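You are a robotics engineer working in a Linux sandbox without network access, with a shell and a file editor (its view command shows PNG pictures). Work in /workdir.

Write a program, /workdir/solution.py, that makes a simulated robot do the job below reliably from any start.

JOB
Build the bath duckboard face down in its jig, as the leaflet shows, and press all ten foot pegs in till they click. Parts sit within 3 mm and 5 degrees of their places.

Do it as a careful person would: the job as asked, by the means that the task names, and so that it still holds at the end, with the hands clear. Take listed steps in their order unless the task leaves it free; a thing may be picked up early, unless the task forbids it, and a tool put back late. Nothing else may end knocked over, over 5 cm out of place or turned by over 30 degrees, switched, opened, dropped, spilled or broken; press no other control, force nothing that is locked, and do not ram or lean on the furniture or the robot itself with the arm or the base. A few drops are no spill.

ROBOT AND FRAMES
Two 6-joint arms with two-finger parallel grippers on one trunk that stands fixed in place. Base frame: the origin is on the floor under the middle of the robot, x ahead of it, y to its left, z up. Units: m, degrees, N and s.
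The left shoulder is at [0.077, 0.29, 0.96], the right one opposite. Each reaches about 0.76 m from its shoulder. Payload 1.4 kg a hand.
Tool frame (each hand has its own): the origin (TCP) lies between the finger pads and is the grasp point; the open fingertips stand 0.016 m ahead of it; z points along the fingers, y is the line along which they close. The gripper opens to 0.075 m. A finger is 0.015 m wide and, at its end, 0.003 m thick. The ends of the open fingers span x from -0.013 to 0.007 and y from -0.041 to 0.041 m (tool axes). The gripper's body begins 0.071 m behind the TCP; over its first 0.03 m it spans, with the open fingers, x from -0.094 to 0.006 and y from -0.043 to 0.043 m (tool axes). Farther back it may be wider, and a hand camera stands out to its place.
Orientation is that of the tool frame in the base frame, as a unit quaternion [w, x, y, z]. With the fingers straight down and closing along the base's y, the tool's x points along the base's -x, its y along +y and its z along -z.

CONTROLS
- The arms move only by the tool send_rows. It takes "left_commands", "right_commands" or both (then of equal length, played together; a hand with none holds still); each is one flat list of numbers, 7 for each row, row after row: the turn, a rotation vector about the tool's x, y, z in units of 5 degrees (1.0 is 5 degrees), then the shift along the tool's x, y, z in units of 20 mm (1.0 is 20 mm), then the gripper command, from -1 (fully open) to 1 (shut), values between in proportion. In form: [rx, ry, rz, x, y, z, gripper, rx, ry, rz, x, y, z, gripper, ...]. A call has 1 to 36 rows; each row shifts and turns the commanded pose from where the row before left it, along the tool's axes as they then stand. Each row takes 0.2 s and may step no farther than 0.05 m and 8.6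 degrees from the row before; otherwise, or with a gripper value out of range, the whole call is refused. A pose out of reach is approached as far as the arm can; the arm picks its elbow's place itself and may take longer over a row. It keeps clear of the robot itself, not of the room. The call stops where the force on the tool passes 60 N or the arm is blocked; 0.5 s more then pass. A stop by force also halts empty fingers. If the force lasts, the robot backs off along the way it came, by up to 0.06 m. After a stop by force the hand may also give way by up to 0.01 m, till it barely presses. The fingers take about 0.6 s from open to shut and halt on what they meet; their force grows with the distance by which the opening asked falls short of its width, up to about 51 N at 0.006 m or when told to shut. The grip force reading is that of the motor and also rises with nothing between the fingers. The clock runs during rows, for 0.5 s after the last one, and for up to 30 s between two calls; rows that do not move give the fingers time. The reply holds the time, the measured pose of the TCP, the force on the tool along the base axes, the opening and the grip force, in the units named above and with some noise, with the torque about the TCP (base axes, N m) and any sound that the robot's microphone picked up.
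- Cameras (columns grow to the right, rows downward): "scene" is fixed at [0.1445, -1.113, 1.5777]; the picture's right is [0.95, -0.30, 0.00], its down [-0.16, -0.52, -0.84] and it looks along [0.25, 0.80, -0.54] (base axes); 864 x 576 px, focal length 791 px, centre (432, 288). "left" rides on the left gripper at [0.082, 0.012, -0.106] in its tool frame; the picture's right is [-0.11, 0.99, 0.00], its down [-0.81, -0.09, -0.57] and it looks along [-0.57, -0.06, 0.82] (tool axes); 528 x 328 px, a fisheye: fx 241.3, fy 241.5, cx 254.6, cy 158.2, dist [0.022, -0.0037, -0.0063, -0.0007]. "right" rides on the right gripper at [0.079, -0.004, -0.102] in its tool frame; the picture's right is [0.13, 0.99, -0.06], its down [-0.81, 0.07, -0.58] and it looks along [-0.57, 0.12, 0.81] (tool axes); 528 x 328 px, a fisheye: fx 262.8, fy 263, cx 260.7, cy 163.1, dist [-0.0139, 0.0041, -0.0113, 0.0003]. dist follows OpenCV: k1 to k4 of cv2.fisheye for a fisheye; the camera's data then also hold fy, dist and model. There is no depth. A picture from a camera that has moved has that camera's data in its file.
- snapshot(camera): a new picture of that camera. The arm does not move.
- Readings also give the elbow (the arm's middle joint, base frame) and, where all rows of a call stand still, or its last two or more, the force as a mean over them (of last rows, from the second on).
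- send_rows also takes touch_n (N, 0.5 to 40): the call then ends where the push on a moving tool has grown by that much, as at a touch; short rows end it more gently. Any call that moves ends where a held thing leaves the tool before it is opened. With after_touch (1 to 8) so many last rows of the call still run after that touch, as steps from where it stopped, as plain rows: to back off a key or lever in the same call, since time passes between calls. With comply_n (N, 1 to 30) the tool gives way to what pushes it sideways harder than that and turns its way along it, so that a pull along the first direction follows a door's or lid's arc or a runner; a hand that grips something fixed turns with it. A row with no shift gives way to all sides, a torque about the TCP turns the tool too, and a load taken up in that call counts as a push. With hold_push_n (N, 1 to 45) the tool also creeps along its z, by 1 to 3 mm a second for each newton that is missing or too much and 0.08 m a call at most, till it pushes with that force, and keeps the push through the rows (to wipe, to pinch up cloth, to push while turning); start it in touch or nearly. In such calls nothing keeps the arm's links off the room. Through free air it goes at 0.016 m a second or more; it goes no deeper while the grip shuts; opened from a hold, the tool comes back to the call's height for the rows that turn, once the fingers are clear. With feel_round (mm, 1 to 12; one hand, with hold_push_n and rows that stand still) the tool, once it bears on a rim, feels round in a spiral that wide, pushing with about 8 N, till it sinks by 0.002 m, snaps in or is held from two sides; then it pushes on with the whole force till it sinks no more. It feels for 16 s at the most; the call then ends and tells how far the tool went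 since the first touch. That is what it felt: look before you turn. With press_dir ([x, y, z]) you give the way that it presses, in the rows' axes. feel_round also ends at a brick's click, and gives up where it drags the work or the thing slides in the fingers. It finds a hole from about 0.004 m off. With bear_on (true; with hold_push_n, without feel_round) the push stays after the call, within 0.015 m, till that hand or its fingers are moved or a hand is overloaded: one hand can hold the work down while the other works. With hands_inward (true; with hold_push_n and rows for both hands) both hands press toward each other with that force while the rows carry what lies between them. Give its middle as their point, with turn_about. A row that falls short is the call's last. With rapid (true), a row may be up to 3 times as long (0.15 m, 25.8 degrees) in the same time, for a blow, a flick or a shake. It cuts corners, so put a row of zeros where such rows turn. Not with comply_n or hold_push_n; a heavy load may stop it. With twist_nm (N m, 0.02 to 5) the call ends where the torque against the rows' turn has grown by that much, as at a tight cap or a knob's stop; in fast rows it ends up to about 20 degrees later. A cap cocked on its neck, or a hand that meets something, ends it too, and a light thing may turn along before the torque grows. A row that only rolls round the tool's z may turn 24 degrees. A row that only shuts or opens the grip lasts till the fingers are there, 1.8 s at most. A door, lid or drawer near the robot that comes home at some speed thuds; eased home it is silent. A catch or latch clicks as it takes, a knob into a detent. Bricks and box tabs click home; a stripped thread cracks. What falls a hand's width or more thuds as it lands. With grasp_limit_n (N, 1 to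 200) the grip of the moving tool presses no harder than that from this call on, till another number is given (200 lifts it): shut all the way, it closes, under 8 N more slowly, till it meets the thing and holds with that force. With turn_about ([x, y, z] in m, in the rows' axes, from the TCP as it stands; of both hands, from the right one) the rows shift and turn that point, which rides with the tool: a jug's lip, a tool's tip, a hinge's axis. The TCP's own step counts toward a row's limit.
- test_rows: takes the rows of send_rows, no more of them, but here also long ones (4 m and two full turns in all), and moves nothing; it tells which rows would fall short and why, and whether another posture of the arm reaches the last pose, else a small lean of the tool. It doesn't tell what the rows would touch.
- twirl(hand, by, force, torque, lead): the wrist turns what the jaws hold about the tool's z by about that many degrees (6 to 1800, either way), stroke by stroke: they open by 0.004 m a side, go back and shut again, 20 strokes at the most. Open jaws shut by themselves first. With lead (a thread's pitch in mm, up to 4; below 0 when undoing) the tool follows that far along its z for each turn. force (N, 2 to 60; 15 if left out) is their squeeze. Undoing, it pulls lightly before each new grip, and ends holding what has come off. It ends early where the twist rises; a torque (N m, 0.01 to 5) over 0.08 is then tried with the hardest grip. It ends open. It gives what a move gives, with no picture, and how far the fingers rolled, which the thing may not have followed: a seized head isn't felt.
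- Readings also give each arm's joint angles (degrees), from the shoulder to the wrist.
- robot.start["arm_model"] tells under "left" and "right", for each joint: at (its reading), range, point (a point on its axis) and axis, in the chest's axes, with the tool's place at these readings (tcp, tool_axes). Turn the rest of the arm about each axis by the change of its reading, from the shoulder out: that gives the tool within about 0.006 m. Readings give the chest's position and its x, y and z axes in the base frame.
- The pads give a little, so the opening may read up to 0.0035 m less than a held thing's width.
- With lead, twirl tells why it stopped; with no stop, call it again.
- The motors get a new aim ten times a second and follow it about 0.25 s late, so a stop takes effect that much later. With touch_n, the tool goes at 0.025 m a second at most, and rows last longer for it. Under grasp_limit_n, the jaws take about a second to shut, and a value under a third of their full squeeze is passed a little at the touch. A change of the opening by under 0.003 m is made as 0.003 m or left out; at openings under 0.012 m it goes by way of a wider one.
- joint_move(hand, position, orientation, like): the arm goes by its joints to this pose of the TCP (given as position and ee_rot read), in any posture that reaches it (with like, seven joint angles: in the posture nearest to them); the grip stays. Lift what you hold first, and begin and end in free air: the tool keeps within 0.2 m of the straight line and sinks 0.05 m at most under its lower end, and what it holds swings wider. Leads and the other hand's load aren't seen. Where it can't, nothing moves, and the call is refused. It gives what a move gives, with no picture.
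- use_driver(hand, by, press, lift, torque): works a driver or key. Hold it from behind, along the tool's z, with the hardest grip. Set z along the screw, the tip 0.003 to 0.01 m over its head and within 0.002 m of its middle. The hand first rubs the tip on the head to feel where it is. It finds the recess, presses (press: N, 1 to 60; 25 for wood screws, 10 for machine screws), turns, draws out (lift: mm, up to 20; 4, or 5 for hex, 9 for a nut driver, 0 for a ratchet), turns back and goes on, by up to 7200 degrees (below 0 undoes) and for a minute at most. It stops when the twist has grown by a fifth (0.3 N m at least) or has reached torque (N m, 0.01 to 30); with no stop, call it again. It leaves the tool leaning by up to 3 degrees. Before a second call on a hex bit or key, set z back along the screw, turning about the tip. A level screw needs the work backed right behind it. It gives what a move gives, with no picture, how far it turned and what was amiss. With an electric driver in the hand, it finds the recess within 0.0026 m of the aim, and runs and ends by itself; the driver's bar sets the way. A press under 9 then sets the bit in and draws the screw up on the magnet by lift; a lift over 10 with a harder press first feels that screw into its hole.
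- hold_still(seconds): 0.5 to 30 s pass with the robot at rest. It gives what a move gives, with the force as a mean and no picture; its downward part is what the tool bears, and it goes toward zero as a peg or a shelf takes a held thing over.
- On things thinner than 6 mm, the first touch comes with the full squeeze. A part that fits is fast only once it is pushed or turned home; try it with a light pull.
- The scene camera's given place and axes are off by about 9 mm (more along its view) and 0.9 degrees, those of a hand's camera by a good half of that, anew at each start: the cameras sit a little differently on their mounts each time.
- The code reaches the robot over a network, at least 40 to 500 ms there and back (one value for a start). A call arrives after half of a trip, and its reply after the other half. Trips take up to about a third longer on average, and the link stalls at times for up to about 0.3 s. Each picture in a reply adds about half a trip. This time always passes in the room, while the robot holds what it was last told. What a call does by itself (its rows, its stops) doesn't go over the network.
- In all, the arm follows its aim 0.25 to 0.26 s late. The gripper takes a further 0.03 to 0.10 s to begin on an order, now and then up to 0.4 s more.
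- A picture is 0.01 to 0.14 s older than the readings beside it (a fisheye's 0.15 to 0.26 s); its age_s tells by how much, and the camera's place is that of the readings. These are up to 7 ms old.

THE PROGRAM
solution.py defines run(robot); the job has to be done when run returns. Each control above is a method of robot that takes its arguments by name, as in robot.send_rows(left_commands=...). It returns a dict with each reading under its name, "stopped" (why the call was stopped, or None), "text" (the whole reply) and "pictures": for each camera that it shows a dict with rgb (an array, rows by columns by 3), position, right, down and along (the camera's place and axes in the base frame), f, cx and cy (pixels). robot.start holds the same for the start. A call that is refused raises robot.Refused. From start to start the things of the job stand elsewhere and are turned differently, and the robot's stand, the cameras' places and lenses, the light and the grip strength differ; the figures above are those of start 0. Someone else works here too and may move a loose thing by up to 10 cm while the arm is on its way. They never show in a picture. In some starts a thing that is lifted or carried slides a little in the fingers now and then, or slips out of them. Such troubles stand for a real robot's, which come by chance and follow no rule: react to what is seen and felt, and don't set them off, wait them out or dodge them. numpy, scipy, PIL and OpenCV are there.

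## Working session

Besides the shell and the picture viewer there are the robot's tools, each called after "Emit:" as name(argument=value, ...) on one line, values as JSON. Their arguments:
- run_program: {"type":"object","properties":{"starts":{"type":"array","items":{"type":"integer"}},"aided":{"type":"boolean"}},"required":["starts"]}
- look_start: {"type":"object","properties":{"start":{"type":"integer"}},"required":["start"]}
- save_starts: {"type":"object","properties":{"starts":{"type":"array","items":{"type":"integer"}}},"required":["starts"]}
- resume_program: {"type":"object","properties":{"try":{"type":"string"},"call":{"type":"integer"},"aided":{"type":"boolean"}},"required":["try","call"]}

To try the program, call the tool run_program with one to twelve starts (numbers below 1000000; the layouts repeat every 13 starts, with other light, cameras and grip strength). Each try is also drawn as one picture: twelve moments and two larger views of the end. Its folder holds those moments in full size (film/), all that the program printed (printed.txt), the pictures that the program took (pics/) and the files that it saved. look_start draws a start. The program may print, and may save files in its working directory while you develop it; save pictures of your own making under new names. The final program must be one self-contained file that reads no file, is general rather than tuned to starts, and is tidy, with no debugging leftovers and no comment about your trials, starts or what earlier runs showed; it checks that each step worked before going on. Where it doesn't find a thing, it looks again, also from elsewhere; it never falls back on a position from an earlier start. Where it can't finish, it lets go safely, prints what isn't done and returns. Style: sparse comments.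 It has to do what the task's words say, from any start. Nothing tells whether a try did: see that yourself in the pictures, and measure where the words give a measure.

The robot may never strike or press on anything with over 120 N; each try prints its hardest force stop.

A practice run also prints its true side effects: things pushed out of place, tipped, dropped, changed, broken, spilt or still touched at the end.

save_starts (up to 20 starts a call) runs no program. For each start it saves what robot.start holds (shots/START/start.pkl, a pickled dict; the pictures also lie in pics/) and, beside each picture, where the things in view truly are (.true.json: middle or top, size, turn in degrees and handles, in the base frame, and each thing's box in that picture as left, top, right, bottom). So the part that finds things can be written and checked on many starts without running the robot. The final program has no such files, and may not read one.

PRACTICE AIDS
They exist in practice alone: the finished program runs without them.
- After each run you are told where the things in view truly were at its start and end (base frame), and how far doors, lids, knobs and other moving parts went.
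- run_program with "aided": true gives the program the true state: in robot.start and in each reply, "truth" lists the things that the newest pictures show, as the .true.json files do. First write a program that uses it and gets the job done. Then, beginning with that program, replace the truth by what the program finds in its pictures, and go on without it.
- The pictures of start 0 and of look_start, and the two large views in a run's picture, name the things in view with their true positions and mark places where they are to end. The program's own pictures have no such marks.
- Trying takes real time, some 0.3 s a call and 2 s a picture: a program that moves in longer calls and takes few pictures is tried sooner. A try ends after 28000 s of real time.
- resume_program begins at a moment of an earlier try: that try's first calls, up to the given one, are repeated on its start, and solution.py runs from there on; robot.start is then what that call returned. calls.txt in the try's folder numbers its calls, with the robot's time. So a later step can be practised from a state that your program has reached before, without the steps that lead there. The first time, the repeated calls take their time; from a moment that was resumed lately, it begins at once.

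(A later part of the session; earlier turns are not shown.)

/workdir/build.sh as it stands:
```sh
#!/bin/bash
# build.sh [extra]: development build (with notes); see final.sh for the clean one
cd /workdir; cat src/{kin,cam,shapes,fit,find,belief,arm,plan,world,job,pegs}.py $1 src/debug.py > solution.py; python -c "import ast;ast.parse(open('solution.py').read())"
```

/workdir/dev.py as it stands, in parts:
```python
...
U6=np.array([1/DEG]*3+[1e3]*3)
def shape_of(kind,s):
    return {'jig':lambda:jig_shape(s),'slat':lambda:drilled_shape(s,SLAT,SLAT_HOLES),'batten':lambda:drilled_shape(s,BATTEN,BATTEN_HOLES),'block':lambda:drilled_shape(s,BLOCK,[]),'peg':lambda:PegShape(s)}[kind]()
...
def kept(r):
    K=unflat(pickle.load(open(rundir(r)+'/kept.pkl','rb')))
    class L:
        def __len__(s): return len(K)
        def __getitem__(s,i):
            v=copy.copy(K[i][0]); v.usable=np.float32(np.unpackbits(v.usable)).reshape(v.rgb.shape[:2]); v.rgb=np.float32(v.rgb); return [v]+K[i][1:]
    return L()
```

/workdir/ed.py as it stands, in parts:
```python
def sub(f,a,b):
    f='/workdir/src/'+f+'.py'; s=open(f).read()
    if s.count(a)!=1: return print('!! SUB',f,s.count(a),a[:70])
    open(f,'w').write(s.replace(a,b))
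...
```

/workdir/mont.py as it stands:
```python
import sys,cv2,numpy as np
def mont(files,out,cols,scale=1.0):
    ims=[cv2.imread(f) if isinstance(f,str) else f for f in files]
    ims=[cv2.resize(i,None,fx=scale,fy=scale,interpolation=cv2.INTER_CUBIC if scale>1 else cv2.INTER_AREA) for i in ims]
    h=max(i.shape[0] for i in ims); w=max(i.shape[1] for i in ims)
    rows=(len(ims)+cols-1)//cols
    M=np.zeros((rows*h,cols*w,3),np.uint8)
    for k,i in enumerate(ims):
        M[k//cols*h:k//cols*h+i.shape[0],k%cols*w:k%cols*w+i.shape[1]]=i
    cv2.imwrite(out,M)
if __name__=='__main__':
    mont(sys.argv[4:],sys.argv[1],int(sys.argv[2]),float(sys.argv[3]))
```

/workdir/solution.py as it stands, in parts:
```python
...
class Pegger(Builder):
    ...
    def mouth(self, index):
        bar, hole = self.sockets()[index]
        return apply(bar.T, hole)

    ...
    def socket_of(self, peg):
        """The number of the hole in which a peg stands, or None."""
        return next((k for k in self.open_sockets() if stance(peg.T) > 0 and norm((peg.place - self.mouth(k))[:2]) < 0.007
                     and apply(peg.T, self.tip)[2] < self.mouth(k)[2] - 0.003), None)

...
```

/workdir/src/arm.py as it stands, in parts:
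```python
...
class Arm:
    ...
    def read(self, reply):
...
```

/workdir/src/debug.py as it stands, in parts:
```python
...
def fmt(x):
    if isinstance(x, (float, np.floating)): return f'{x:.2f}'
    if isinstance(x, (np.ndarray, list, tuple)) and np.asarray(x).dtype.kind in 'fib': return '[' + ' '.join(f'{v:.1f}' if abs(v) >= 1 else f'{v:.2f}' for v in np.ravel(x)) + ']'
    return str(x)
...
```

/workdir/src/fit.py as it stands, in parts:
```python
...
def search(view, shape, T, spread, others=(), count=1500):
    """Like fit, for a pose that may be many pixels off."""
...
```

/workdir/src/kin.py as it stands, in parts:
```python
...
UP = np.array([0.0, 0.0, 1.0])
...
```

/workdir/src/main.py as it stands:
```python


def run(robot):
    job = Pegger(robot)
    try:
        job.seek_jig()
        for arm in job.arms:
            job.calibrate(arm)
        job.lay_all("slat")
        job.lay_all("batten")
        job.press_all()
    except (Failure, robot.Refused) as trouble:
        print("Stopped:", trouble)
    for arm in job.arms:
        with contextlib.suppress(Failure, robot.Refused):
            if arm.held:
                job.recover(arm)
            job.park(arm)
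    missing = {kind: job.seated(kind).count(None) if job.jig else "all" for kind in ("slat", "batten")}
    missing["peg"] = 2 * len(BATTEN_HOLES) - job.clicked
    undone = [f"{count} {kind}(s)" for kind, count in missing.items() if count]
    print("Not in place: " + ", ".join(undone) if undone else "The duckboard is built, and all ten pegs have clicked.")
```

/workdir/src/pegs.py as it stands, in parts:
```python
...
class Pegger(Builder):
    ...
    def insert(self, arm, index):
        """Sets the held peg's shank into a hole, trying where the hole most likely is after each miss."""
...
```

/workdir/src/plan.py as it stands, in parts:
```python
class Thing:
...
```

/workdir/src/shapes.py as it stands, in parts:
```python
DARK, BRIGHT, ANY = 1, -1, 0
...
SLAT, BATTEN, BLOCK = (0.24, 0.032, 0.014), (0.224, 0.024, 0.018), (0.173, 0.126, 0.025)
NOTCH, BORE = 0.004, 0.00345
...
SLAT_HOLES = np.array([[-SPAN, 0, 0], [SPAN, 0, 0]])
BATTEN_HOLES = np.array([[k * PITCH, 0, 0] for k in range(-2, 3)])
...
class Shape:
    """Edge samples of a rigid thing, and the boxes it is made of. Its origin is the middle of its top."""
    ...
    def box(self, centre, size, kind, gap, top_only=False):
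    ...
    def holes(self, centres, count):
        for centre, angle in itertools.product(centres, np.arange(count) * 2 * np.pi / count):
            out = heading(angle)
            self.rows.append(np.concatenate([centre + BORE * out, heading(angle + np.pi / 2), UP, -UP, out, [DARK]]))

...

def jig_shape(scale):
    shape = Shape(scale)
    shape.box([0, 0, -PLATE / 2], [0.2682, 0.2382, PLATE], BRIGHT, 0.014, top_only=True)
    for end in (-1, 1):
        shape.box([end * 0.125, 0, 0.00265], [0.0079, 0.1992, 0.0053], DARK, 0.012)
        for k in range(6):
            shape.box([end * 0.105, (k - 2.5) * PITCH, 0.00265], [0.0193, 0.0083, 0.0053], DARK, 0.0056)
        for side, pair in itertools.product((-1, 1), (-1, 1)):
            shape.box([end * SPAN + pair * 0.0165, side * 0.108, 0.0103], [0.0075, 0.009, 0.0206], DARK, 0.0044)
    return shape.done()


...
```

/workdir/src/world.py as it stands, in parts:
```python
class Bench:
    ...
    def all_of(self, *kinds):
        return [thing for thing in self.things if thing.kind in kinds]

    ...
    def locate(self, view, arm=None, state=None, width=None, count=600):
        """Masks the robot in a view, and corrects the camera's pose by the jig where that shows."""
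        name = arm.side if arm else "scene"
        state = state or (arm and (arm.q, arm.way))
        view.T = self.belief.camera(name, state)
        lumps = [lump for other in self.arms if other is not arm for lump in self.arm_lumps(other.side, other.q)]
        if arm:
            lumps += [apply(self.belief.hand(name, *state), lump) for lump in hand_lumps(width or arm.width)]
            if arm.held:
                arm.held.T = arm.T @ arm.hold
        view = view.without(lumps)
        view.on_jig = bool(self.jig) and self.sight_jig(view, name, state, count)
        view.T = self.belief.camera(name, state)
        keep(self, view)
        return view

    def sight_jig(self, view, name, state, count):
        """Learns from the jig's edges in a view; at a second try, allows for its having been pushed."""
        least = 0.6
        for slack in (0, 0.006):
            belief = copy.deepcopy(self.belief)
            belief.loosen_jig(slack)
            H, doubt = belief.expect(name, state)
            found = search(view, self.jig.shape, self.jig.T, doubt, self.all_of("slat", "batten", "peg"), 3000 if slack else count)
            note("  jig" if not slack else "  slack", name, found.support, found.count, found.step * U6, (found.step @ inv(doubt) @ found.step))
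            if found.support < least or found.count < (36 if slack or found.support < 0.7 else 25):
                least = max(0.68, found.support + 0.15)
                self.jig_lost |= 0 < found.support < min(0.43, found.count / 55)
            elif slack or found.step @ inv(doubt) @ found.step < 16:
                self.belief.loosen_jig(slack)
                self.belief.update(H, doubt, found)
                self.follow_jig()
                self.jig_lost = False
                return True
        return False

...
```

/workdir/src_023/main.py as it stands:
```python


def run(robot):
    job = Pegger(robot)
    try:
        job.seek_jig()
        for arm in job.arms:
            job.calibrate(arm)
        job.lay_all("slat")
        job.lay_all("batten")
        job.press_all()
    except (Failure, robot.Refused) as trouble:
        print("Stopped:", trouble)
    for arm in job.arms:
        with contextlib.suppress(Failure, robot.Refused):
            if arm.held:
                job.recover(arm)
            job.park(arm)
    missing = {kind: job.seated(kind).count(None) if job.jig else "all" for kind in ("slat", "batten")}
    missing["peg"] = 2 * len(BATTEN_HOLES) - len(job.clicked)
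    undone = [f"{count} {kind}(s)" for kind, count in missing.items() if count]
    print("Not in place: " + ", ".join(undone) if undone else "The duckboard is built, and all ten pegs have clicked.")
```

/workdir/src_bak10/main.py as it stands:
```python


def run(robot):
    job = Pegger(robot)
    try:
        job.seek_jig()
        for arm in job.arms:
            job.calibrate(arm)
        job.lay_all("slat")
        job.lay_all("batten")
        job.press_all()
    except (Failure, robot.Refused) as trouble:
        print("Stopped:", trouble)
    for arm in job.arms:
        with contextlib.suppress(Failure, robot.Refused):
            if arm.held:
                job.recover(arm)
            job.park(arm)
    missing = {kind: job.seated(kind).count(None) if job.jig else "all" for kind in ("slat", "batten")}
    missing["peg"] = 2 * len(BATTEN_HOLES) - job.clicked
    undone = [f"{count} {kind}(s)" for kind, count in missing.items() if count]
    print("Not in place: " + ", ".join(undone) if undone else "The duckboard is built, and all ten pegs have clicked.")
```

View /workdir/v/a.png

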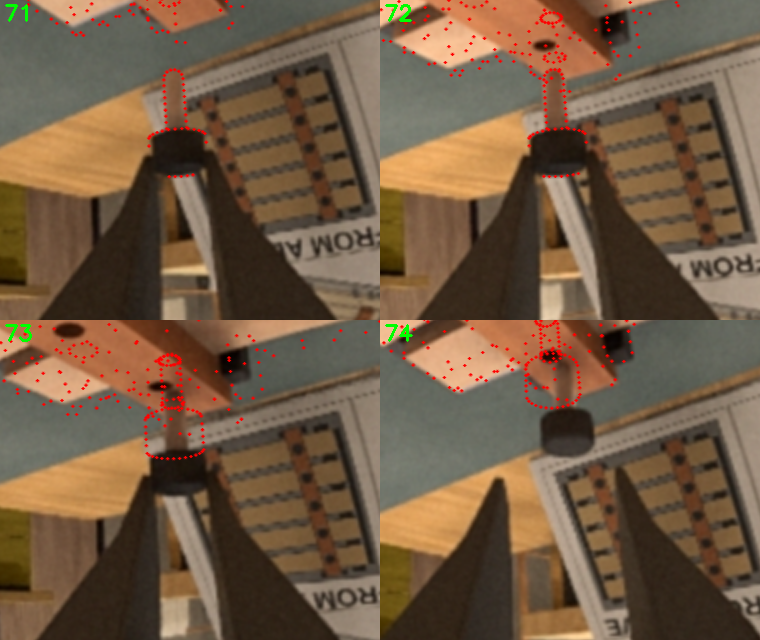

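```bash
cd /workdir && cat > t70.py <<'EOF'
import glob,re,collections
import numpy as np
for d in sorted(glob.glob('runs/04[3579]_start*')):
    L=open(d+'/notes.txt').read().split('\n')
    out=[];pegs=False;tries=0
    for i,l in enumerate(L):
        if 'CHECKPOINT batten' in l: pegs=True
        if pegs and ' try ' in l: tries+=1
        if pegs and 'refit batten' in l:
            w=l.split(); j=[x for x in L[max(0,i-5):i] if '  jig ' in x][-1].split()
            out.append((float(w[5]),int(w[6]),float(j[5]),int(j[6]),w[2]))
    if out:
        print(d[5:],len(out),'tries',tries,'nojig',sum(o[3]<25 or o[2]<.6 for o in out),'low:',' '.join(f'{o[4]}:{o[0]:.2f}/{o[1]}' for o in out if o[0]<=0.65))
EOF
python t70.py; python sm.py 049 153 152 154 155 156 157 161 | cut -c1-1500
```

```text
043_start121 36 tries 44 nojig 22 low: p93:0.54/53 p94:0.52/48 p100:0.62/53 p108:0.25/15 p110:0.45/28 p135:0.58/31 p147:0.61/17 p148:0.62/20 p177:0.50/15 p178:0.50/17
043_start122 20 tries 16 nojig 0 low: 
043_start123 21 tries 16 nojig 7 low: 
043_start125 21 tries 14 nojig 4 low: p103:0.49/19
043_start128 21 tries 11 nojig 9 low: 
043_start130 20 tries 17 nojig 7 low: 
045_start132 23 tries 15 nojig 5 low: 
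045_start133 20 tries 13 nojig 2 low: 
045_start137 25 tries 19 nojig 8 low: p71:0.51/30 p72:0.51/30 p77:0.43/21 p78:0.42/24
045_start139 20 tries 11 nojig 16 low: 
045_start142 20 tries 12 nojig 4 low: 
045_start143 20 tries 14 nojig 3 low: 
045_start144 21 tries 16 nojig 12 low: 
047_start145 20 tries 15 nojig 4 low: 
047_start146 20 tries 14 nojig 2 low: 
047_start147 22 tries 21 nojig 9 low: p81:0.60/42
047_start148 21 tries 10 nojig 7 low: p83:0.03/1
047_start149 20 tries 16 nojig 9 low: 
047_start150 18 tries 15 nojig 7 low: p204:0.03/1
047_start151 28 tries 40 nojig 10 low: p117:0.64/30 p119:0.60/28 p121:0.63/31 p129:0.50/14
049_start152 20 tries 10 nojig 10 low: 
049_start153 20 tries 14 nojig 5 low: 
049_start154 20 tries 14 nojig 6 low: 
049_start155 20 tries 13 nojig 4 low: 
049_start156 22 tries 22 nojig 8 low: 
049_start157 20 tries 14 nojig 7 low: 
049_start161 20 tries 16 nojig 6 low: 
049_start163 21 tries 14 nojig 5 low: p71:0.27/13 p72:0.27/15 p77:0.51/22 p78:0.38/21 p94:0.46/21
== 153 MOVED  | c50 s4l 1 m3 z-0.9 | c66 s3l 0 m2 z-0.6 | c80 s2l 0 m2 z-0.2 | c94 s1l 0 m2 z-0.4 | c108 s0l 0 m4 z-0.5 | c128 b1l 2 m4 z0.4 | c158 b0l 0 | c179 b0l 0 m4 z0.4 | c216 p76 Ul t30 l0 o32>4 w15 x2 snap15 z-2.1 | c238 p79 Ul t20 l0 o32>5 w15 x2 snap15 z-0.8 | c258 p82 Ul t20 l0 o32>7 w15 x2 snap19 z-0.8 | c279 p85 Ul t20 l0 o32>6 w15 x1 snap19 z-1.0 | c296 p88 Ul t30 l0 o32>8 w15 x1 snap22 z-1.6 | c314 p91 Ul t40 l0 o32>9 w15 x1 snap15 z-1.7 | c330 p94 Lr t-35 l0 o32>2 w15 x1 snap19 z-0.5 | c350 p97 Ll t44 l-8 o32>lay-by w16 | c369 p99 Lr t-35 l0 o32>0 w15 x2 snap19 z-0.5 | c390 p102 Lr t30 l0 o26>lay-by w8 | c405 p104 Ll t-30 l0 o32>3 w15 x1 snap15 z-0.5 | c421 p107 Lr t30 l8 o26>lay-by w0 FAILED the fingers did not close on the peg 0.00 
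 c434 p110 Lr t40 l8 o32>lay-by w15 | c449 p112 Ll t-30 l0 o32>1 w15 x1 snap15 z0.4
== 152 MOVED  | c50 s0l 2 m5 z-0.7 | c70 s1l 1 m2 z-0.7 | c86 s2l 0 m2 z-0.9 | c100 s3l 0 m4 z0.0 | c118 s4l 0 m2 z-0.1 | c134 b1r 0 | c152 b1l 3 m3 z1.4 | c174 b0r 3 m3 z0.2 | c207 p74 Ur t30 l0 o32>5 w14 x1 snap24 z0.6 | c226 p77 Ur t35 l0 o32>6 w14 x1 snap22 z-0.2 | c244 p80 Ur t30 l0 o32>7 w14 x1 snap22 z-0.1 | c262 p83 Ur t40 l0 o32>8 w14 x1 snap24 z-0.5 | c281 p86 Ur t40 l0 o32>9 w14 x1 snap19 z0.0 | c298 p89 Ul t50 l0 o32>4 w14 x1 snap22 z0.2 | c319 p92 Lr t38 l16 o32>lay-by FAILED the hand did not get to the peg 33.40 
 c329 p94 Lr t40 l0 o26>lay-by w8 | c346 p96 Ll t-30 l0 o32>3 w14 x1 snap22 z0.4 | c365 p99 Lr t40 l0 o46>lay-by w29 | c384 p101 Ll t-35 l0 o32>1 w14 x1 snap22 z0.5 | c403 p104 Lr t32 l24 o20>lay-by w5 | c421 p106 Ll t-30 l0 o32>2 w14 x1 snap22 z0.5 | c440 p109 Lr t14 l24 o32>lay-by w15 | c458 p111 Ll t-35 l0 o32>0 w14 x1 snap22 z0.2
== 154 MOVED  | c49 s4l 2 m2 z-1.0 | c63 s3l 0 m4 z-0.7 | c83 s2l 0 m3 z-0.7 | c99 s1l 0 m4 z-0.5 | c117 s0l 0 m2 z-0.7 | c133 b1l 0 m4 z-0.1 | c151 b0l 1 m3 z-0.2 | c185 p70 Ur t20 l0 o32>4 w14 x2 snap24 z-1.3 | c209 p73 Ur t25 l0 o32>3 w14 x1 snap22 z-0.9 | c227 p76 Ur t30 l0 o32>2 w14 x1 snap24 z-0.8 | c246 p79 Ul t35 l0 o32>9 w14 x1 snap22 z-0.1 | c266 p82 Ul t40 l0 o32>5 w14 x1 snap22 z0.4 | c285 p85 Ur t35 l0 o32>1 w14 x2 snap24 z-0.2 | c309 p88 Lr t25 l8 o32>lay-by w15 | c323 p90 Lr t-35 l0 o32>0 w14 x1 snap22 z-0.5 | c341 p93 Lr t40 l0 o32>lay-by w14 | c359 p96 Ll t-35 l0 o32>8 FAILED the peg is not where it was 32.80 
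 c365 p98 Lr t35 l0 o32>lay-by w14 | c383 p100 Ll t-30 l0 o32>8 w14 x1 snap24 z-0.3 | c403 p103 Lr t25 l0 o46>lay-by w29 | c421 p106 Ll t-30 l0 o32>6 w14 x1 snap22 z-0.3 | c439 p109 Lr t-30 l0 o32>7 w14 x3 snap24 z-0.8
== 155 MOVED  | c51 s0l 0 | c63 s0r 4 m3 z-0.3 | c83 s1l 5 m4 z-0.2 | c104 s2l 2 m6 z-0.6 | c128 s3l 1 m3 z-0.3 | c144 s4l 1 m2 z0.5 | c160 b1l 2 m4 z0.1 | c179 b0r 0 m3 z-0.3 | c219 p78 Lr t-30 l8 o32>0 w14 x1 snap15 z0.8 | c236 p81 Ur t30 l0 o32>5 w14 x1 snap15 z-0.6 | c252 p84 Ur t20 l0 o32>7 w14 x1 snap15 z-0.0 | c269 p87 Ur t20 l0 o32>9 w14 x1 snap15 z-0.1 | c285 p90 Ur t20 l0 o32>8 w14 x1 snap15 z-0.4 | c301 p93 Ur t25 l0 o32>6 w14 x1 snap15 z-0.9 | c317 p96 Ur t30 l0 o32>4 w14 x1 snap15 z0.8 | c333 p99 Lr t20 l0 o32>lay-by w14 | c348 p101 Ll t-35 l0 o32>3 w14 x2 snap15 z-0.3 | c369 p104 Lr t20 l0 o32>lay-by w15 | c385 p106 Ll t-35 l0 o32>2 w14 x2 snap15 z-0.8 | c405 p109 Lr t20 l0 o32>lay-by w0 FAILED the fingers did not close on the peg 0.00 
 c417 p112 Lr t-35 l0 o32>1 w14 x2 snap15 z-0.2
== 156 MOVED  | c52 s4l 7 m3 z-0.5 | c73 s3l 4 m4 z-0.2 | c93 s2l 1 m3 z-0.6 | c111 s1l 0 m3 z-0.4 | c127 s0l 0 m3 z-0.3 | c145 b1r 1 m2 z0.4 | c162 b0l 3 m4 z0.3 | c202 p72 Ur t40 l0 o32>8 w15 x1 snap19 z2.6 | c220 p75 Ur t35 l0 o32>7 w14 x1 snap22 z-0.3 | c238 p78 Ur t25 l0 o32>6 w14 x1 snap24 z-0.7 | c257 p81 Ur t20 l0 o32>5 w14 x8 snap22 z-2.2 | c304 p85 Lr t30 l-8 o26>lay-by w8 | c317 p87 Lr t-30 l0 o32>9 w14 x2 snap27 z0.6 | c341 p90 Ur t35 l0 o32>4 w14 x1 snap22 z-0.5 | c359 p93 Ur t40 l0 o32>3 w14 x1 snap22 z0.6 | c377 p96 Lr t40 l8 o32>lay-by w16 | c393 p98 Ll t-30 l0 o32>0 w14 x5 snap19 z0.7 | c423 p102 Lr t-35 l0 o32>2 w15 x1 snap27 z0.1 | c452 p107 Lr t10 l8 o32>lay-by w14 | c468 p109 Ll t-30 l0 o32>1 w14 x1 snap22 z1.0
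== 157 MOVED  | c69 s0l 0 | c80 s0r 1 m2 z-0.5 | c96 s1l 3 m3 z-0.4 | c114 s2l 2 m2 z-0.8 | c128 s3l 1 m4 z-0.3 | c146 s4l 1 m2 z0.6 | c162 b1r 6 m4 z0.1 | c184 b0r 0 m2 z0.8 | c210 p73 Ur t35 l0 o32>1 w14 x1 snap19 z0.9 | c228 p76 Ur t45 l0 o32>0 w14 x1 snap19 z-0.2 | c245 p79 Ur t15 l0 o32>5 w14 x4 snap19 z1.2 | c271 p82 Ur t20 l0 o32>7 w14 x1 snap19 z-1.0 | c288 p85 Ur t20 l0 o32>8 w14 x1 snap19 z-0.1 | c305 p88 Ur t20 l0 o32>6 w14 x1 snap19 z0.1 | c322 p91 Ur t30 l0 o32>9 w14 x1 snap19 z-0.8 | c339 p94 Lr t25 l8 o32>lay-by w14 | c355 p96 Ll t-35 l0 o32>4 w14 x1 snap19 z-0.5 | c374 p99 Lr t30 l8 o26>lay-by w8 | c389 p101 Lr t-35 l0 o32>3 w14 x2 snap19 z-0.3 | c410 p104 Lr t20 l-8 o26>lay-by w8 | c423 p106 Lr t-35 l0 o32>2 w14 x1 snap19 z-0.8
== 161 MOVED  | c52 s4l 0 m3 z-0.2 | c68 s3l 0 m2 z-0.3 | c82 s2l 0 m2 z0.0 | c98 s1l 0 m2 z-0.1 | c112 s0l 0 m2 z-0.6 | c128 b1l 0 m2 z-0.7 | c142 b0l 3 m3 z0.2 | c181 p65 Ur t30 l0 o32>4 w14 x1 snap22 z0.8 | c199 p68 Ur t40 l0 o32>3 w14 x1 snap19 z1.8 | c216 p71 Ul t20 l0 o32>1 w14 x4 snap19 z0.9 | c244 p74 Ul t30 l0 o32>8 w15 x1 snap19 z-1.1 | c261 p77 Ul t25 l0 o32>7 w14 x2 snap19 z0.1 | c281 p80 Ul t30 l0 o32>9 w14 x2 snap15 z0.2 | c300 p83 Lr t40 l0 o32>lay-by w16 | c316 p85 Lr t-35 l0 o32>5 w14 x1 snap19 z-0.5 | c333 p88 Lr t40 l-8 o32>lay-by w14 | c347 p90 Lr t-35 l0 o32>6 w14 x1 snap15 z-0.1 | c363 p93 Lr t40 l-8 o32>lay-by w16 | c377 p95 Lr t-35 l8 o32>2 w14 x1 snap19 z0.2 | c395 p98 Lr t20 l8 o20>lay-by w5 | c410 p100 Ll t-35 l0 o32>0 w14 x2 snap15 z-0.2
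```

```bash
cd /workdir && cat ed.py && cat > e7.py <<'EOF'
from ed import *
sub('shapes','''def jig_shape(scale):
    shape = Shape(scale)
''','''def jig_shape(scale, filled=False):
    shape = Shape(scale)
    if filled:
        row = BATTEN_HOLES[:, [1, 0, 2]]
        for middle in row + SLAT[2] / 2 * UP:
            shape.box(middle, SLAT, ANY, 0.02, top_only=True)
        for top in SLAT_HOLES + (SLAT[2] + BATTEN[2] - NOTCH) * UP:
            shape.box(top - BATTEN[2] / 2 * UP, np.take(BATTEN, [1, 0, 2]), ANY, 0.01, top_only=True)
            shape.holes(top + row, 6)
''')
sub('world','''        view.on_jig = bool(self.jig) and self.sight_jig(view, name, state, count)
''','''        view.on_jig = any(self.sight_jig(view, name, state, count, *landmark) for landmark in self.landmarks())
''')
sub('world','''    def sight_jig(self, view, name, state, count):
''','''    def landmarks(self):
        """Shapes that tell the jig's place, each with the things that may hide it."""
        if self.jig:
            yield self.jig.shape, self.all_of("slat", "batten", "peg")
        if self.all_of("peg"):
            yield jig_shape(self.scale, filled=True), self.all_of("peg")

    def sight_jig(self, view, name, state, count, shape, others):
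''')
sub('world','''search(view, self.jig.shape, self.jig.T, doubt, self.all_of("slat", "batten", "peg"), 3000 if slack else count)''','''search(view, shape, self.jig.T, doubt, others, 3000 if slack else count)''')
EOF
python e7.py
cat > t71.py <<'EOF'
from dev import *
import re
for r in sys.argv[1:]:
    K=kept(r); L=open(f'runs/{r}/notes.txt').read().split('\n')
    for i in range(len(K)):
        v,th,s=K[i][:3]
        if not any(k=='peg' for k,T in th): continue
        things=[Thing(k,shape_of(k,s),T) for k,T in th]
        jig=[t for t in things if t.kind=='jig'][0]
        a=search(v,jig.shape,jig.T,[.3,.3,.2,1.5,1.5,1.5],[t for t in things if t.kind in('slat','batten','peg')],600)
        if a.support>=.6 and a.count>=(36 if a.support<.7 else 25): continue
        b=search(v,jig_shape(s,True),jig.T,[.3,.3,.2,1.5,1.5,1.5],[t for t in things if t.kind in('peg',)],600)
        if b.count==0: continue
        bt=[l.split()[5:7] for l in L if f' p{i} ' in l and 'refit batten' in l]
        print(r,i,f'{a.support:.2f}/{a.count}',f'{b.support:.2f}/{b.count}',fmt(b.step*U6),bt or '')
EOF
python t71.py 049_start163 045_start137 043_start121 047_start151 049_start152
```

```text
def sub(f,a,b):
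    f='/workdir/src/'+f+'.py'; s=open(f).read()
    if s.count(a)!=1: return print('!! SUB',f,s.count(a),a[:70])
    open(f,'w').write(s.replace(a,b))
def between(f,a,b,new):
    f='/workdir/src/'+f+'.py'; s=open(f).read()
    if s.count(a)!=1 or (b and b not in s[s.index(a)+len(a):]): open('/tmp/failed_edit.txt','w').write(new); return print('!! BETWEEN (text in /tmp/failed_edit.txt)',f,s.count(a),a[:70])
    i=s.index(a); j=s.index(b,i+len(a)) if b else len(s); open(f,'w').write(s[:i]+new+s[j:])
049_start163 71 0.39/11 0.75/98 [0.31 -0.11 -0.05 -0.26 3.3 -2.7] [['0.27', '13']]
049_start163 72 0.45/9 0.89/109 [0.32 -0.13 -0.07 -0.88 3.2 -2.4] [['0.27', '15']]
049_start163 73 0.35/7 0.90/104 [0.39 -0.08 -0.12 -1.2 3.4 -4.0] 
049_start163 74 0.63/27 0.81/104 [0.04 0.02 0.06 0.23 -1.9 -0.26] [['0.91', '39']]
049_start163 76 0.92/24 0.76/35 [0.20 -0.19 -0.04 1.8 1.5 -2.7] 
049_start163 77 1.00/24 0.94/147 [0.20 0.14 -0.14 -0.71 1.9 -1.6] [['0.51', '22']]
049_start163 78 0.96/23 0.94/144 [0.14 0.17 -0.20 -1.1 1.8 -1.9] [['0.38', '21']]
049_start163 85 0.59/44 0.81/183 [-0.04 -0.00 0.04 1.3 0.60 -0.02] 
049_start163 88 0.49/29 0.78/101 [0.07 0.10 -0.06 0.73 0.19 0.66] 
049_start163 91 0.64/18 0.59/27 [-0.05 0.02 0.01 0.22 0.22 -0.08] 
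049_start163 94 0.82/23 0.89/135 [0.18 0.20 -0.34 -1.1 2.1 -1.6] [['0.46', '21']]
049_start163 96 0.64/25 0.69/60 [-0.02 0.14 -0.00 0.89 1.1 0.82] 
049_start163 104 0.62/32 0.70/46 [0.02 0.06 -0.08 1.0 0.53 0.73] 
049_start163 116 0.71/20 0.84/31 [-0.02 0.01 0.00 0.37 0.14 0.15] 
049_start163 120 0.58/42 0.76/128 [-0.12 0.06 0.47 2.7 -2.5 0.15] 
049_start163 129 0.59/41 0.77/130 [-0.15 0.16 0.38 2.3 -1.8 1.0] 
049_start163 132 0.58/42 0.77/128 [-0.15 0.13 0.33 1.00 -2.0 0.50] 
049_start163 133 0.68/13 0.82/98 [0.02 0.07 -0.07 -1.4 3.5 -1.3] 
049_start163 153 0.92/23 0.78/29 [-0.01 0.02 0.01 1.1 0.54 0.33] 
049_start163 158 0.74/14 0.81/95 [0.08 0.16 -0.05 -2.2 3.8 -1.8] 
045_start137 71 0.56/14 0.84/116 [0.07 -0.23 -0.04 -1.2 3.6 -2.4] [['0.51', '30']]
045_start137 72 0.76/16 0.92/128 [0.10 -0.08 0.01 -0.50 3.3 -2.7] [['0.51', '30']]
045_start137 73 0.44/8 0.90/115 [0.05 -0.10 -0.13 -3.0 3.1 -2.8] 
045_start137 74 0.65/24 0.82/105 [0.04 -0.12 0.16 0.70 0.14 -0.78] [['0.82', '40']]
045_start137 77 0.86/19 0.91/137 [0.15 -0.14 -0.00 -2.1 2.8 -2.4] [['0.43', '21']]
045_start137 78 0.74/17 0.85/148 [0.12 -0.19 -0.06 -2.5 2.8 -1.8] [['0.42', '24']]
045_start137 79 0.73/22 0.83/146 [0.22 -0.05 -0.02 -1.5 2.1 -1.6] [['0.81', '46']]
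045_start137 86 0.61/34 0.74/114 [-0.08 0.12 0.05 0.05 -0.13 -0.36] 
045_start137 90 0.57/45 0.81/204 [-0.17 -0.27 0.04 -0.36 0.45 0.05] [['0.86', '49']]
045_start137 92 0.56/18 0.67/42 [-0.01 0.02 -0.03 0.54 0.28 -0.17] 
045_start137 97 0.60/31 0.61/61 [0.02 0.02 -0.03 0.84 1.9 -0.25] 
045_start137 117 0.66/25 0.70/43 [-0.10 0.02 0.02 1.0 0.63 0.50] 
045_start137 122 0.66/19 0.86/95 [0.05 -0.02 -0.09 0.66 2.2 -1.5] 
045_start137 124 0.44/20 0.54/32 [-0.00 0.02 0.00 0.94 -0.53 0.25] 
045_start137 125 0.75/9 0.89/82 [-0.19 -0.01 0.03 -0.61 0.81 -0.19] [['0.97', '29']]
045_start137 126 0.79/15 0.87/87 [-0.23 -0.03 0.05 -0.96 0.44 -0.36] [['0.88', '29']]
043_start121 89 0.57/16 0.65/30 [0.03 -0.01 0.02 -0.14 0.00 0.23] 
043_start121 91 0.58/44 0.68/148 [-0.09 -0.38 -0.01 -0.06 1.2 -0.98] 
043_start121 92 0.50/13 0.53/60 [0.01 0.15 0.02 0.26 1.5 0.64] 
043_start121 98 0.54/22 0.67/49 [-0.00 0.03 -0.02 0.52 0.59 0.33] 
043_start121 99 0.54/52 0.68/207 [-0.06 -0.25 0.09 0.12 -0.66 -0.92] [['0.70', '60']]
043_start121 100 0.49/50 0.58/174 [-0.09 -0.11 0.03 -0.74 -0.09 -0.49] [['0.62', '53']]
043_start121 104 0.59/74 0.53/160 [-0.10 0.19 0.09 1.7 0.80 -0.25] 
043_start121 107 0.54/50 0.57/145 [-0.24 -0.00 0.10 -0.66 -1.4 0.05] 
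043_start121 108 0.51/50 0.67/175 [-0.05 0.06 -0.04 0.87 -1.3 -0.14] [['0.25', '15']]
043_start121 110 0.67/35 0.72/149 [0.02 0.01 -0.04 -0.01 -0.16 0.01] [['0.45', '28']]
043_start121 112 0.53/39 0.71/182 [-0.39 -0.26 -0.14 0.63 -0.46 -0.40] [['0.70', '43']]
043_start121 113 0.51/48 0.54/138 [-0.34 -0.05 0.09 0.61 -0.39 -0.02] 
043_start121 114 0.59/37 0.65/158 [-0.19 -0.29 -0.17 -0.02 -0.28 -0.25] [['0.75', '46']]
043_start121 115 0.54/38 0.52/126 [-0.11 0.06 0.19 -0.76 -1.5 0.19] 
043_start121 116 0.54/38 0.71/166 [-0.36 -0.37 -0.17 0.87 0.04 0.22] [['0.71', '44']]
043_start121 117 0.57/53 0.52/126 [-0.08 0.04 0.02 0.43 -0.80 -0.20] 
043_start121 118 0.53/37 0.68/167 [-0.31 -0.25 -0.14 0.47 -0.86 -0.21] [['0.75', '46']]
043_start121 119 0.52/47 0.50/124 [-0.14 0.09 0.11 -0.11 -1.6 -0.18] 
043_start121 120 0.51/45 0.52/121 [0.01 -0.28 0.02 -0.02 0.16 -0.38] 
043_start121 122 0.76/13 0.84/16 [0.00 0.02 -0.01 0.64 0.17 -0.13] 
043_start121 126 0.53/31 0.56/113 [-0.13 0.37 -0.06 0.29 -0.70 1.4] 
043_start121 129 0.64/23 0.74/109 [0.10 0.01 -0.02 -0.07 -1.2 -0.29] [['1.00', '32']]
043_start121 130 0.70/32 0.68/109 [-0.09 0.05 0.02 -0.35 -1.3 0.43] [['0.90', '35']]
043_start121 132 0.59/56 0.68/176 [-0.09 -0.46 0.06 -0.31 0.04 -1.9] 
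043_start121 133 0.51/44 0.68/123 [-0.08 -0.28 0.01 -0.41 -0.74 -0.90] 
043_start121 134 0.60/31 0.61/79 [-0.09 -0.17 0.05 -1.1 0.78 0.66] 
043_start121 135 0.62/10 0.67/105 [-0.19 -0.16 -0.02 -0.50 -2.2 -0.98] [['0.58', '31']]
043_start121 136 0.67/22 0.67/114 [-0.18 -0.23 -0.11 0.62 -0.93 -1.1] [['0.79', '42']]
043_start121 137 0.62/13 0.60/25 [-0.03 -0.03 -0.01 -1.4 -1.2 -0.20] 
043_start121 139 0.49/29 0.57/86 [-0.15 -0.11 -0.09 -0.30 -0.71 0.50] 
043_start121 140 0.79/19 0.80/20 [0.03 0.03 0.02 0.71 0.17 -0.30] 
043_start121 141 0.55/45 0.71/125 [-0.06 -0.31 0.04 -0.09 -0.41 -0.76] 
043_start121 143 0.54/40 0.70/144 [-0.07 -0.31 0.04 -0.27 -0.58 -1.5] 
043_start121 144 0.60/59 0.70/144 [-0.08 -0.22 -0.06 1.1 1.3 -0.46] 
043_start121 146 0.59/48 0.63/64 [-0.03 -0.00 -0.02 -0.15 0.31 -0.37] 
043_start121 147 0.69/11 0.69/68 [-0.07 -0.11 -0.03 -0.38 -1.8 -1.1] [['0.61', '17']]
043_start121 148 0.88/15 0.64/70 [-0.10 -0.21 0.06 -0.54 -2.1 -1.3] [['0.62', '20']]
043_start121 149 0.75/15 0.70/75 [-0.18 -0.27 -0.01 0.33 -1.7 -1.3] [['0.67', '20']]
043_start121 150 0.74/17 0.69/72 [-0.07 -0.08 0.03 0.08 -1.5 -1.1] [['0.82', '27']]
043_start121 151 0.86/19 0.71/71 [-0.23 -0.28 -0.00 -0.23 -1.7 -0.72] [['0.85', '28']]
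043_start121 152 0.59/62 0.72/157 [-0.18 0.02 -0.04 0.23 -0.57 -0.13] 
043_start121 153 0.57/28 0.65/51 [0.03 -0.05 0.04 0.82 0.95 0.30] 
043_start121 154 0.81/13 0.79/69 [-0.15 -0.15 0.01 0.48 -1.3 -1.4] [['0.90', '26']]
043_start121 155 0.75/15 0.64/63 [-0.31 -0.09 0.04 0.13 -0.75 -1.0] [['0.85', '28']]
043_start121 156 0.85/17 0.68/67 [-0.19 -0.05 -0.00 1.4 0.04 -1.1] [['0.90', '28']]
043_start121 157 0.77/10 0.64/68 [-0.22 -0.16 -0.03 -0.32 -1.7 -0.87] [['0.85', '29']]
043_start121 158 0.79/11 0.65/74 [-0.30 -0.25 0.04 -0.30 -1.9 -0.08] [['0.80', '28']]
043_start121 159 0.55/62 0.67/166 [-0.10 -0.06 0.05 0.38 -0.32 -0.55] 
043_start121 160 0.80/12 0.82/14 [-0.00 0.02 -0.02 0.15 -0.31 -0.21] 
043_start121 165 0.54/46 0.71/151 [-0.00 -0.43 0.02 -0.07 -1.4 -1.4] 
043_start121 167 0.55/45 0.69/122 [-0.11 -0.34 0.02 -0.14 -0.45 -1.3] 
043_start121 168 0.59/26 0.64/34 [-0.03 0.06 -0.05 0.62 -0.07 -0.37] 
043_start121 170 0.57/58 0.68/145 [-0.06 -0.17 0.03 -0.25 0.38 -1.2] 
043_start121 171 0.55/57 0.71/179 [0.03 -0.33 -0.01 0.60 0.57 0.26] 
043_start121 173 0.80/12 0.88/14 [-0.01 0.05 -0.01 1.4 0.41 -0.51] 
043_start121 177 0.61/11 0.70/56 [-0.08 0.11 -0.00 0.28 -1.5 -0.69] [['0.50', '15']]
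043_start121 178 0.71/10 0.68/53 [-0.10 -0.08 0.07 -0.22 -1.2 -0.11] [['0.50', '17']]
047_start151 93 0.58/26 0.75/43 [0.13 -0.18 0.15 -0.97 4.7 2.7] 
047_start151 100 0.52/33 0.77/158 [-0.03 0.18 0.04 -1.0 0.08 0.24] [['1.00', '56']]
047_start151 104 0.54/40 0.71/150 [-0.09 -0.25 -0.03 -0.10 -1.0 -1.7] 
047_start151 116 0.40/37 0.54/131 [0.08 -0.57 -0.05 -0.41 -2.2 -0.64] 
047_start151 117 0.56/78 0.73/232 [0.43 0.12 0.17 -0.35 5.8 3.5] [['0.64', '30']]
047_start151 119 0.58/81 0.75/244 [0.50 0.06 0.24 -1.8 4.9 2.5] [['0.60', '28']]
047_start151 120 0.59/68 0.77/227 [0.28 0.11 0.10 -0.16 5.0 2.4] [['0.68', '34']]
047_start151 121 0.53/67 0.80/237 [0.27 0.05 0.17 -0.78 3.4 1.6] [['0.63', '31']]
047_start151 122 0.58/69 0.80/230 [0.27 0.05 0.15 -0.75 2.8 1.5] [['0.69', '34']]
047_start151 123 0.57/65 0.80/243 [0.40 0.10 0.30 -1.5 3.6 2.4] [['0.67', '34']]
047_start151 124 0.59/39 0.80/125 [-0.02 0.01 0.06 -1.3 -0.42 -1.1] 
047_start151 125 0.61/31 0.78/98 [-0.04 -0.16 0.02 -2.1 -1.5 -1.6] 
047_start151 127 0.58/39 0.79/116 [-0.09 0.06 -0.03 -0.59 0.24 -0.97] 
047_start151 128 0.55/6 0.53/9 [-0.00 -0.01 -0.06 -1.2 -0.98 0.01] 
047_start151 129 0.89/8 0.92/97 [0.04 -0.22 0.05 0.04 -2.7 -2.3] [['0.50', '14']]
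047_start151 130 0.62/10 0.83/98 [0.02 -0.21 -0.00 1.3 -2.3 -2.1] [['0.77', '30']]
047_start151 131 0.72/13 0.84/99 [-0.02 -0.22 -0.01 1.6 -1.5 -2.0] [['0.79', '31']]
047_start151 137 0.82/9 0.86/12 [-0.08 0.07 -0.05 -0.02 -1.0 -1.2] 
047_start151 140 0.60/33 0.66/120 [0.28 -0.17 0.14 -1.7 5.1 0.79] 
047_start151 145 0.37/11 0.51/33 [0.35 0.05 -0.01 0.83 0.32 4.0] 
047_start151 148 0.68/32 0.84/130 [-0.01 0.06 0.08 -0.46 -0.80 -0.10] [['0.86', '38']]
047_start151 149 0.63/33 0.82/131 [0.01 0.13 0.13 -0.87 -0.73 -0.14] [['0.91', '42']]
047_start151 150 0.55/36 0.68/124 [-0.17 0.05 -0.02 1.2 -1.9 -0.22] 
049_start152 78 0.59/48 0.72/151 [0.09 -0.12 0.03 -0.05 0.27 1.0] 
049_start152 88 0.96/24 0.92/142 [0.21 -0.10 0.08 -0.22 -0.27 -0.59] [['1.00', '31']]
049_start152 89 0.92/24 0.92/142 [0.13 -0.20 -0.07 -0.32 0.19 -0.26] [['1.00', '33']]
049_start152 91 0.72/13 0.94/135 [0.12 0.10 0.11 -1.3 -0.35 -0.27] [['0.96', '94']]
049_start152 97 0.45/19 0.54/31 [-0.03 0.02 0.06 -0.33 -1.4 0.36] 
049_start152 98 0.88/15 0.96/130 [0.02 0.14 0.14 -0.93 0.03 -0.26] [['0.96', '80']]
049_start152 99 0.89/17 0.95/145 [0.11 0.21 0.16 -1.8 -0.09 -0.32] [['0.98', '84']]
049_start152 102 0.49/24 0.61/47 [-0.03 0.01 0.09 -0.10 -1.1 0.24] 
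049_start152 103 1.00/11 0.92/73 [0.02 0.20 0.10 -0.96 0.75 -0.65] [['1.00', '43']]
049_start152 104 0.00/0 0.92/91 [0.08 0.20 0.04 -1.7 0.07 -0.53] [['1.00', '59']]
049_start152 105 0.76/19 0.82/28 [-0.02 -0.01 0.02 -0.17 0.38 0.21] 
049_start152 106 0.58/46 0.83/188 [-0.16 0.20 0.25 0.75 -0.46 -0.74] 
049_start152 107 0.53/26 0.59/39 [0.00 0.03 0.05 0.11 -0.95 0.31] 
049_start152 108 0.82/14 0.97/97 [0.01 0.19 0.08 -0.98 1.2 -0.59] [['1.00', '50']]
049_start152 109 0.92/12 0.94/102 [0.06 0.17 0.11 -0.95 0.74 -0.32] [['0.96', '55']]
049_start152 113 1.00/9 0.95/52 [-0.08 0.18 0.08 -1.2 0.69 -0.65] [['1.00', '27']]
049_start152 114 0.90/9 0.92/56 [0.03 0.10 0.02 -0.56 1.2 -0.38] [['0.97', '29']]
```

```bash
cd /workdir && grep -n "landmark" src/world.py && grep -n "filled" src/shapes.py
cat > t72.py <<'EOF'
import glob,re
for d in sorted(glob.glob('runs/036_start*')+glob.glob('runs/04[3579]_start*')):
    L=open(d+'/notes.txt').read().split('\n')
    firsts=[]
    for i,l in enumerate(L):
        if ' eased ' in l:
            P=[]
            j=i-1
            while ' push ' in L[j] or 'SAID' in L[j] or 'STOP' in L[j]:
                if ' push ' in L[j]: P.insert(0,L[j])
                j-=1
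            z=[float(re.findall(r'\[(.*?)\]',p)[0].split()[2]) for p in P]
            ok=P and P[-1].split()[-1]!='0'
            e=float(re.findall(r'\[(.*?)\]',l)[0].split()[2])
            if not ok: print(d[5:],l.split()[0],'NOCLICK',z,e,L[j].split(' ',3)[3])
            elif 'deeper' in L[j]: firsts.append(float(L[j].split()[-1][:-1]))
    if firsts: print('   ',d[5:],'deeper',sorted(firsts)[-3:])
EOF
python t72.py
```

```text
108:        view.on_jig = any(self.sight_jig(view, name, state, count, *landmark) for landmark in self.landmarks())
113:    def landmarks(self):
102:def jig_shape(scale, filled=False):
104:    if filled:
    036_start113 deeper [-9.0, -8.8, -8.5]
    036_start114 deeper [-8.2, -7.5, -7.0]
    036_start116 deeper [-8.3, -8.2, -8.1]
036_start117 c258 NOCLICK [8.4, 6.8, 5.9, 6.2, 6.7, 6.5, 6.5, 6.5] 16.7 deeper [-0.39 0.68 -6.2]
    036_start117 deeper [-9.3, -9.1, -9.1]
    036_start118 deeper [-9.3, -9.2, -8.9]
    036_start119 deeper [-8.8, -8.7, -8.5]
036_start120 c267 NOCLICK [6.4, 4.3, 1.9, 0.24, -0.34, -4.4, -4.8, -10.1] 1.5 deeper [-4.7 -0.60 -8.6]
    036_start120 deeper [-8.8, -8.7, -8.2]
043_start121 c329 NOCLICK [-4.6, -7.9, -8.6, -9.4, -9.6, -10.2, -10.0, -9.9] 0.38 deeper [-4.2 -1.8 -11.8]
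043_start121 c362 NOCLICK [-5.2, -6.7, -9.9, -10.8, -10.6, -10.8, -11.0, -10.9] -1.3 hold [5.2 0.00 16.4] 41.83
043_start121 c379 NOCLICK [-4.8, -7.3, -9.8, -10.7, -11.1, -11.4, -11.3, -11.2] -0.9 hold [4.8 0.00 16.6] 44.62
043_start121 c396 NOCLICK [-4.7, -6.7, -10.0, -10.9, -11.5, -12.0, -12.2, -12.2] -2.1 hold [5.5 0.00 17.3] 45.11
043_start121 c413 NOCLICK [-5.6, -6.7, -9.8, -10.2, -10.2, -10.2, -10.2, -10.3] -0.1 hold [3.8 0.00 16.3] 45.11
    043_start121 deeper [-9.6, -9.3, -9.1]
    043_start122 deeper [-9.2, -9.1, -9.0]
    043_start123 deeper [-8.5, -8.4, -7.8]
043_start125 c313 NOCLICK [-8.9, -10.6, -11.5, -12.8, -12.3, -14.9, -15.0, -21.2] -0.77 deeper [-5.0 -2.6 -19.6]
    043_start125 deeper [-10.8, -9.9, -9.4]
    043_start128 deeper [-8.9, -8.6, -7.8]
    043_start130 deeper [-10.0, -9.9, -9.8]
045_start132 c440 NOCLICK [-5.5, -7.0, -8.6, -9.7, -9.9, -14.5, -13.7, -16.7] 3.2 deeper [-3.5 -2.1 -16.9]
    045_start132 deeper [-11.3, -10.8, -9.3]
    045_start133 deeper [-9.7, -9.5, -9.3]
045_start137 c210 NOCLICK [9.8, 5.9, 4.6, 3.5, 3.4, 3.8, 3.2, 3.7] 17.4 deeper [-0.76 -0.70 -6.9]
    045_start137 deeper [-9.4, -9.3, -9.2]
    045_start139 deeper [-11.2, -10.8, -10.4]
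    045_start142 deeper [-9.5, -9.2, -8.9]
    045_start143 deeper [-9.7, -9.7, -8.7]
    045_start144 deeper [-9.8, -9.6, -9.3]
    047_start145 deeper [-10.4, -10.3, -8.7]
    047_start146 deeper [-9.3, -9.1, -8.4]
047_start147 c259 NOCLICK [-1.6] 0.74 deeper [-2.5 -0.45 -8.2]
    047_start147 deeper [-9.5, -9.1, -8.7]
047_start148 c425 NOCLICK [-3.3, -5.5] 3.5 deeper [-4.0 -0.33 -9.2]
047_start148 c467 NOCLICK [] 5.3 deeper [-3.0 1.4 -9.0]
    047_start148 deeper [-9.4, -8.7, -8.6]
    047_start149 deeper [-8.1, -8.0, -7.4]
    047_start150 deeper [-9.5, -9.5, -9.4]
047_start151 c685 NOCLICK [0.41, -2.9] 5.8 deeper [-6.1 -1.1 -7.4]
    047_start151 deeper [-8.4, -8.3, -8.0]
    049_start152 deeper [-8.7, -8.2, -8.1]
    049_start153 deeper [-9.0, -8.7, -8.7]
    049_start154 deeper [-8.4, -8.0, -7.8]
    049_start155 deeper [-13.5, -12.1, -12.0]
    049_start156 deeper [-9.5, -9.3, -9.3]
    049_start157 deeper [-8.4, -8.3, -7.1]
    049_start161 deeper [-9.8, -9.8, -9.4]
049_start163 c209 NOCLICK [8.4, 4.7, 3.5, 3.4, 3.1, 3.4, 3.1, 2.9] 16.6 deeper [-0.25 -0.72 -7.2]
    049_start163 deeper [-12.6, -11.4, -9.7]
```

```bash
cd /workdir && python - <<'EOF'
from ed import *
sub('pegs','''< self.mouth(k)[2] - 0.003), None)''','''< self.mouth(k)[2] - 0.007), None)''')
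EOF
./build.sh src/main.py && python -c "import ast;ast.parse(open('solution.py').read())" && wc -l solution.py
```

```text
2167 solution.py
```

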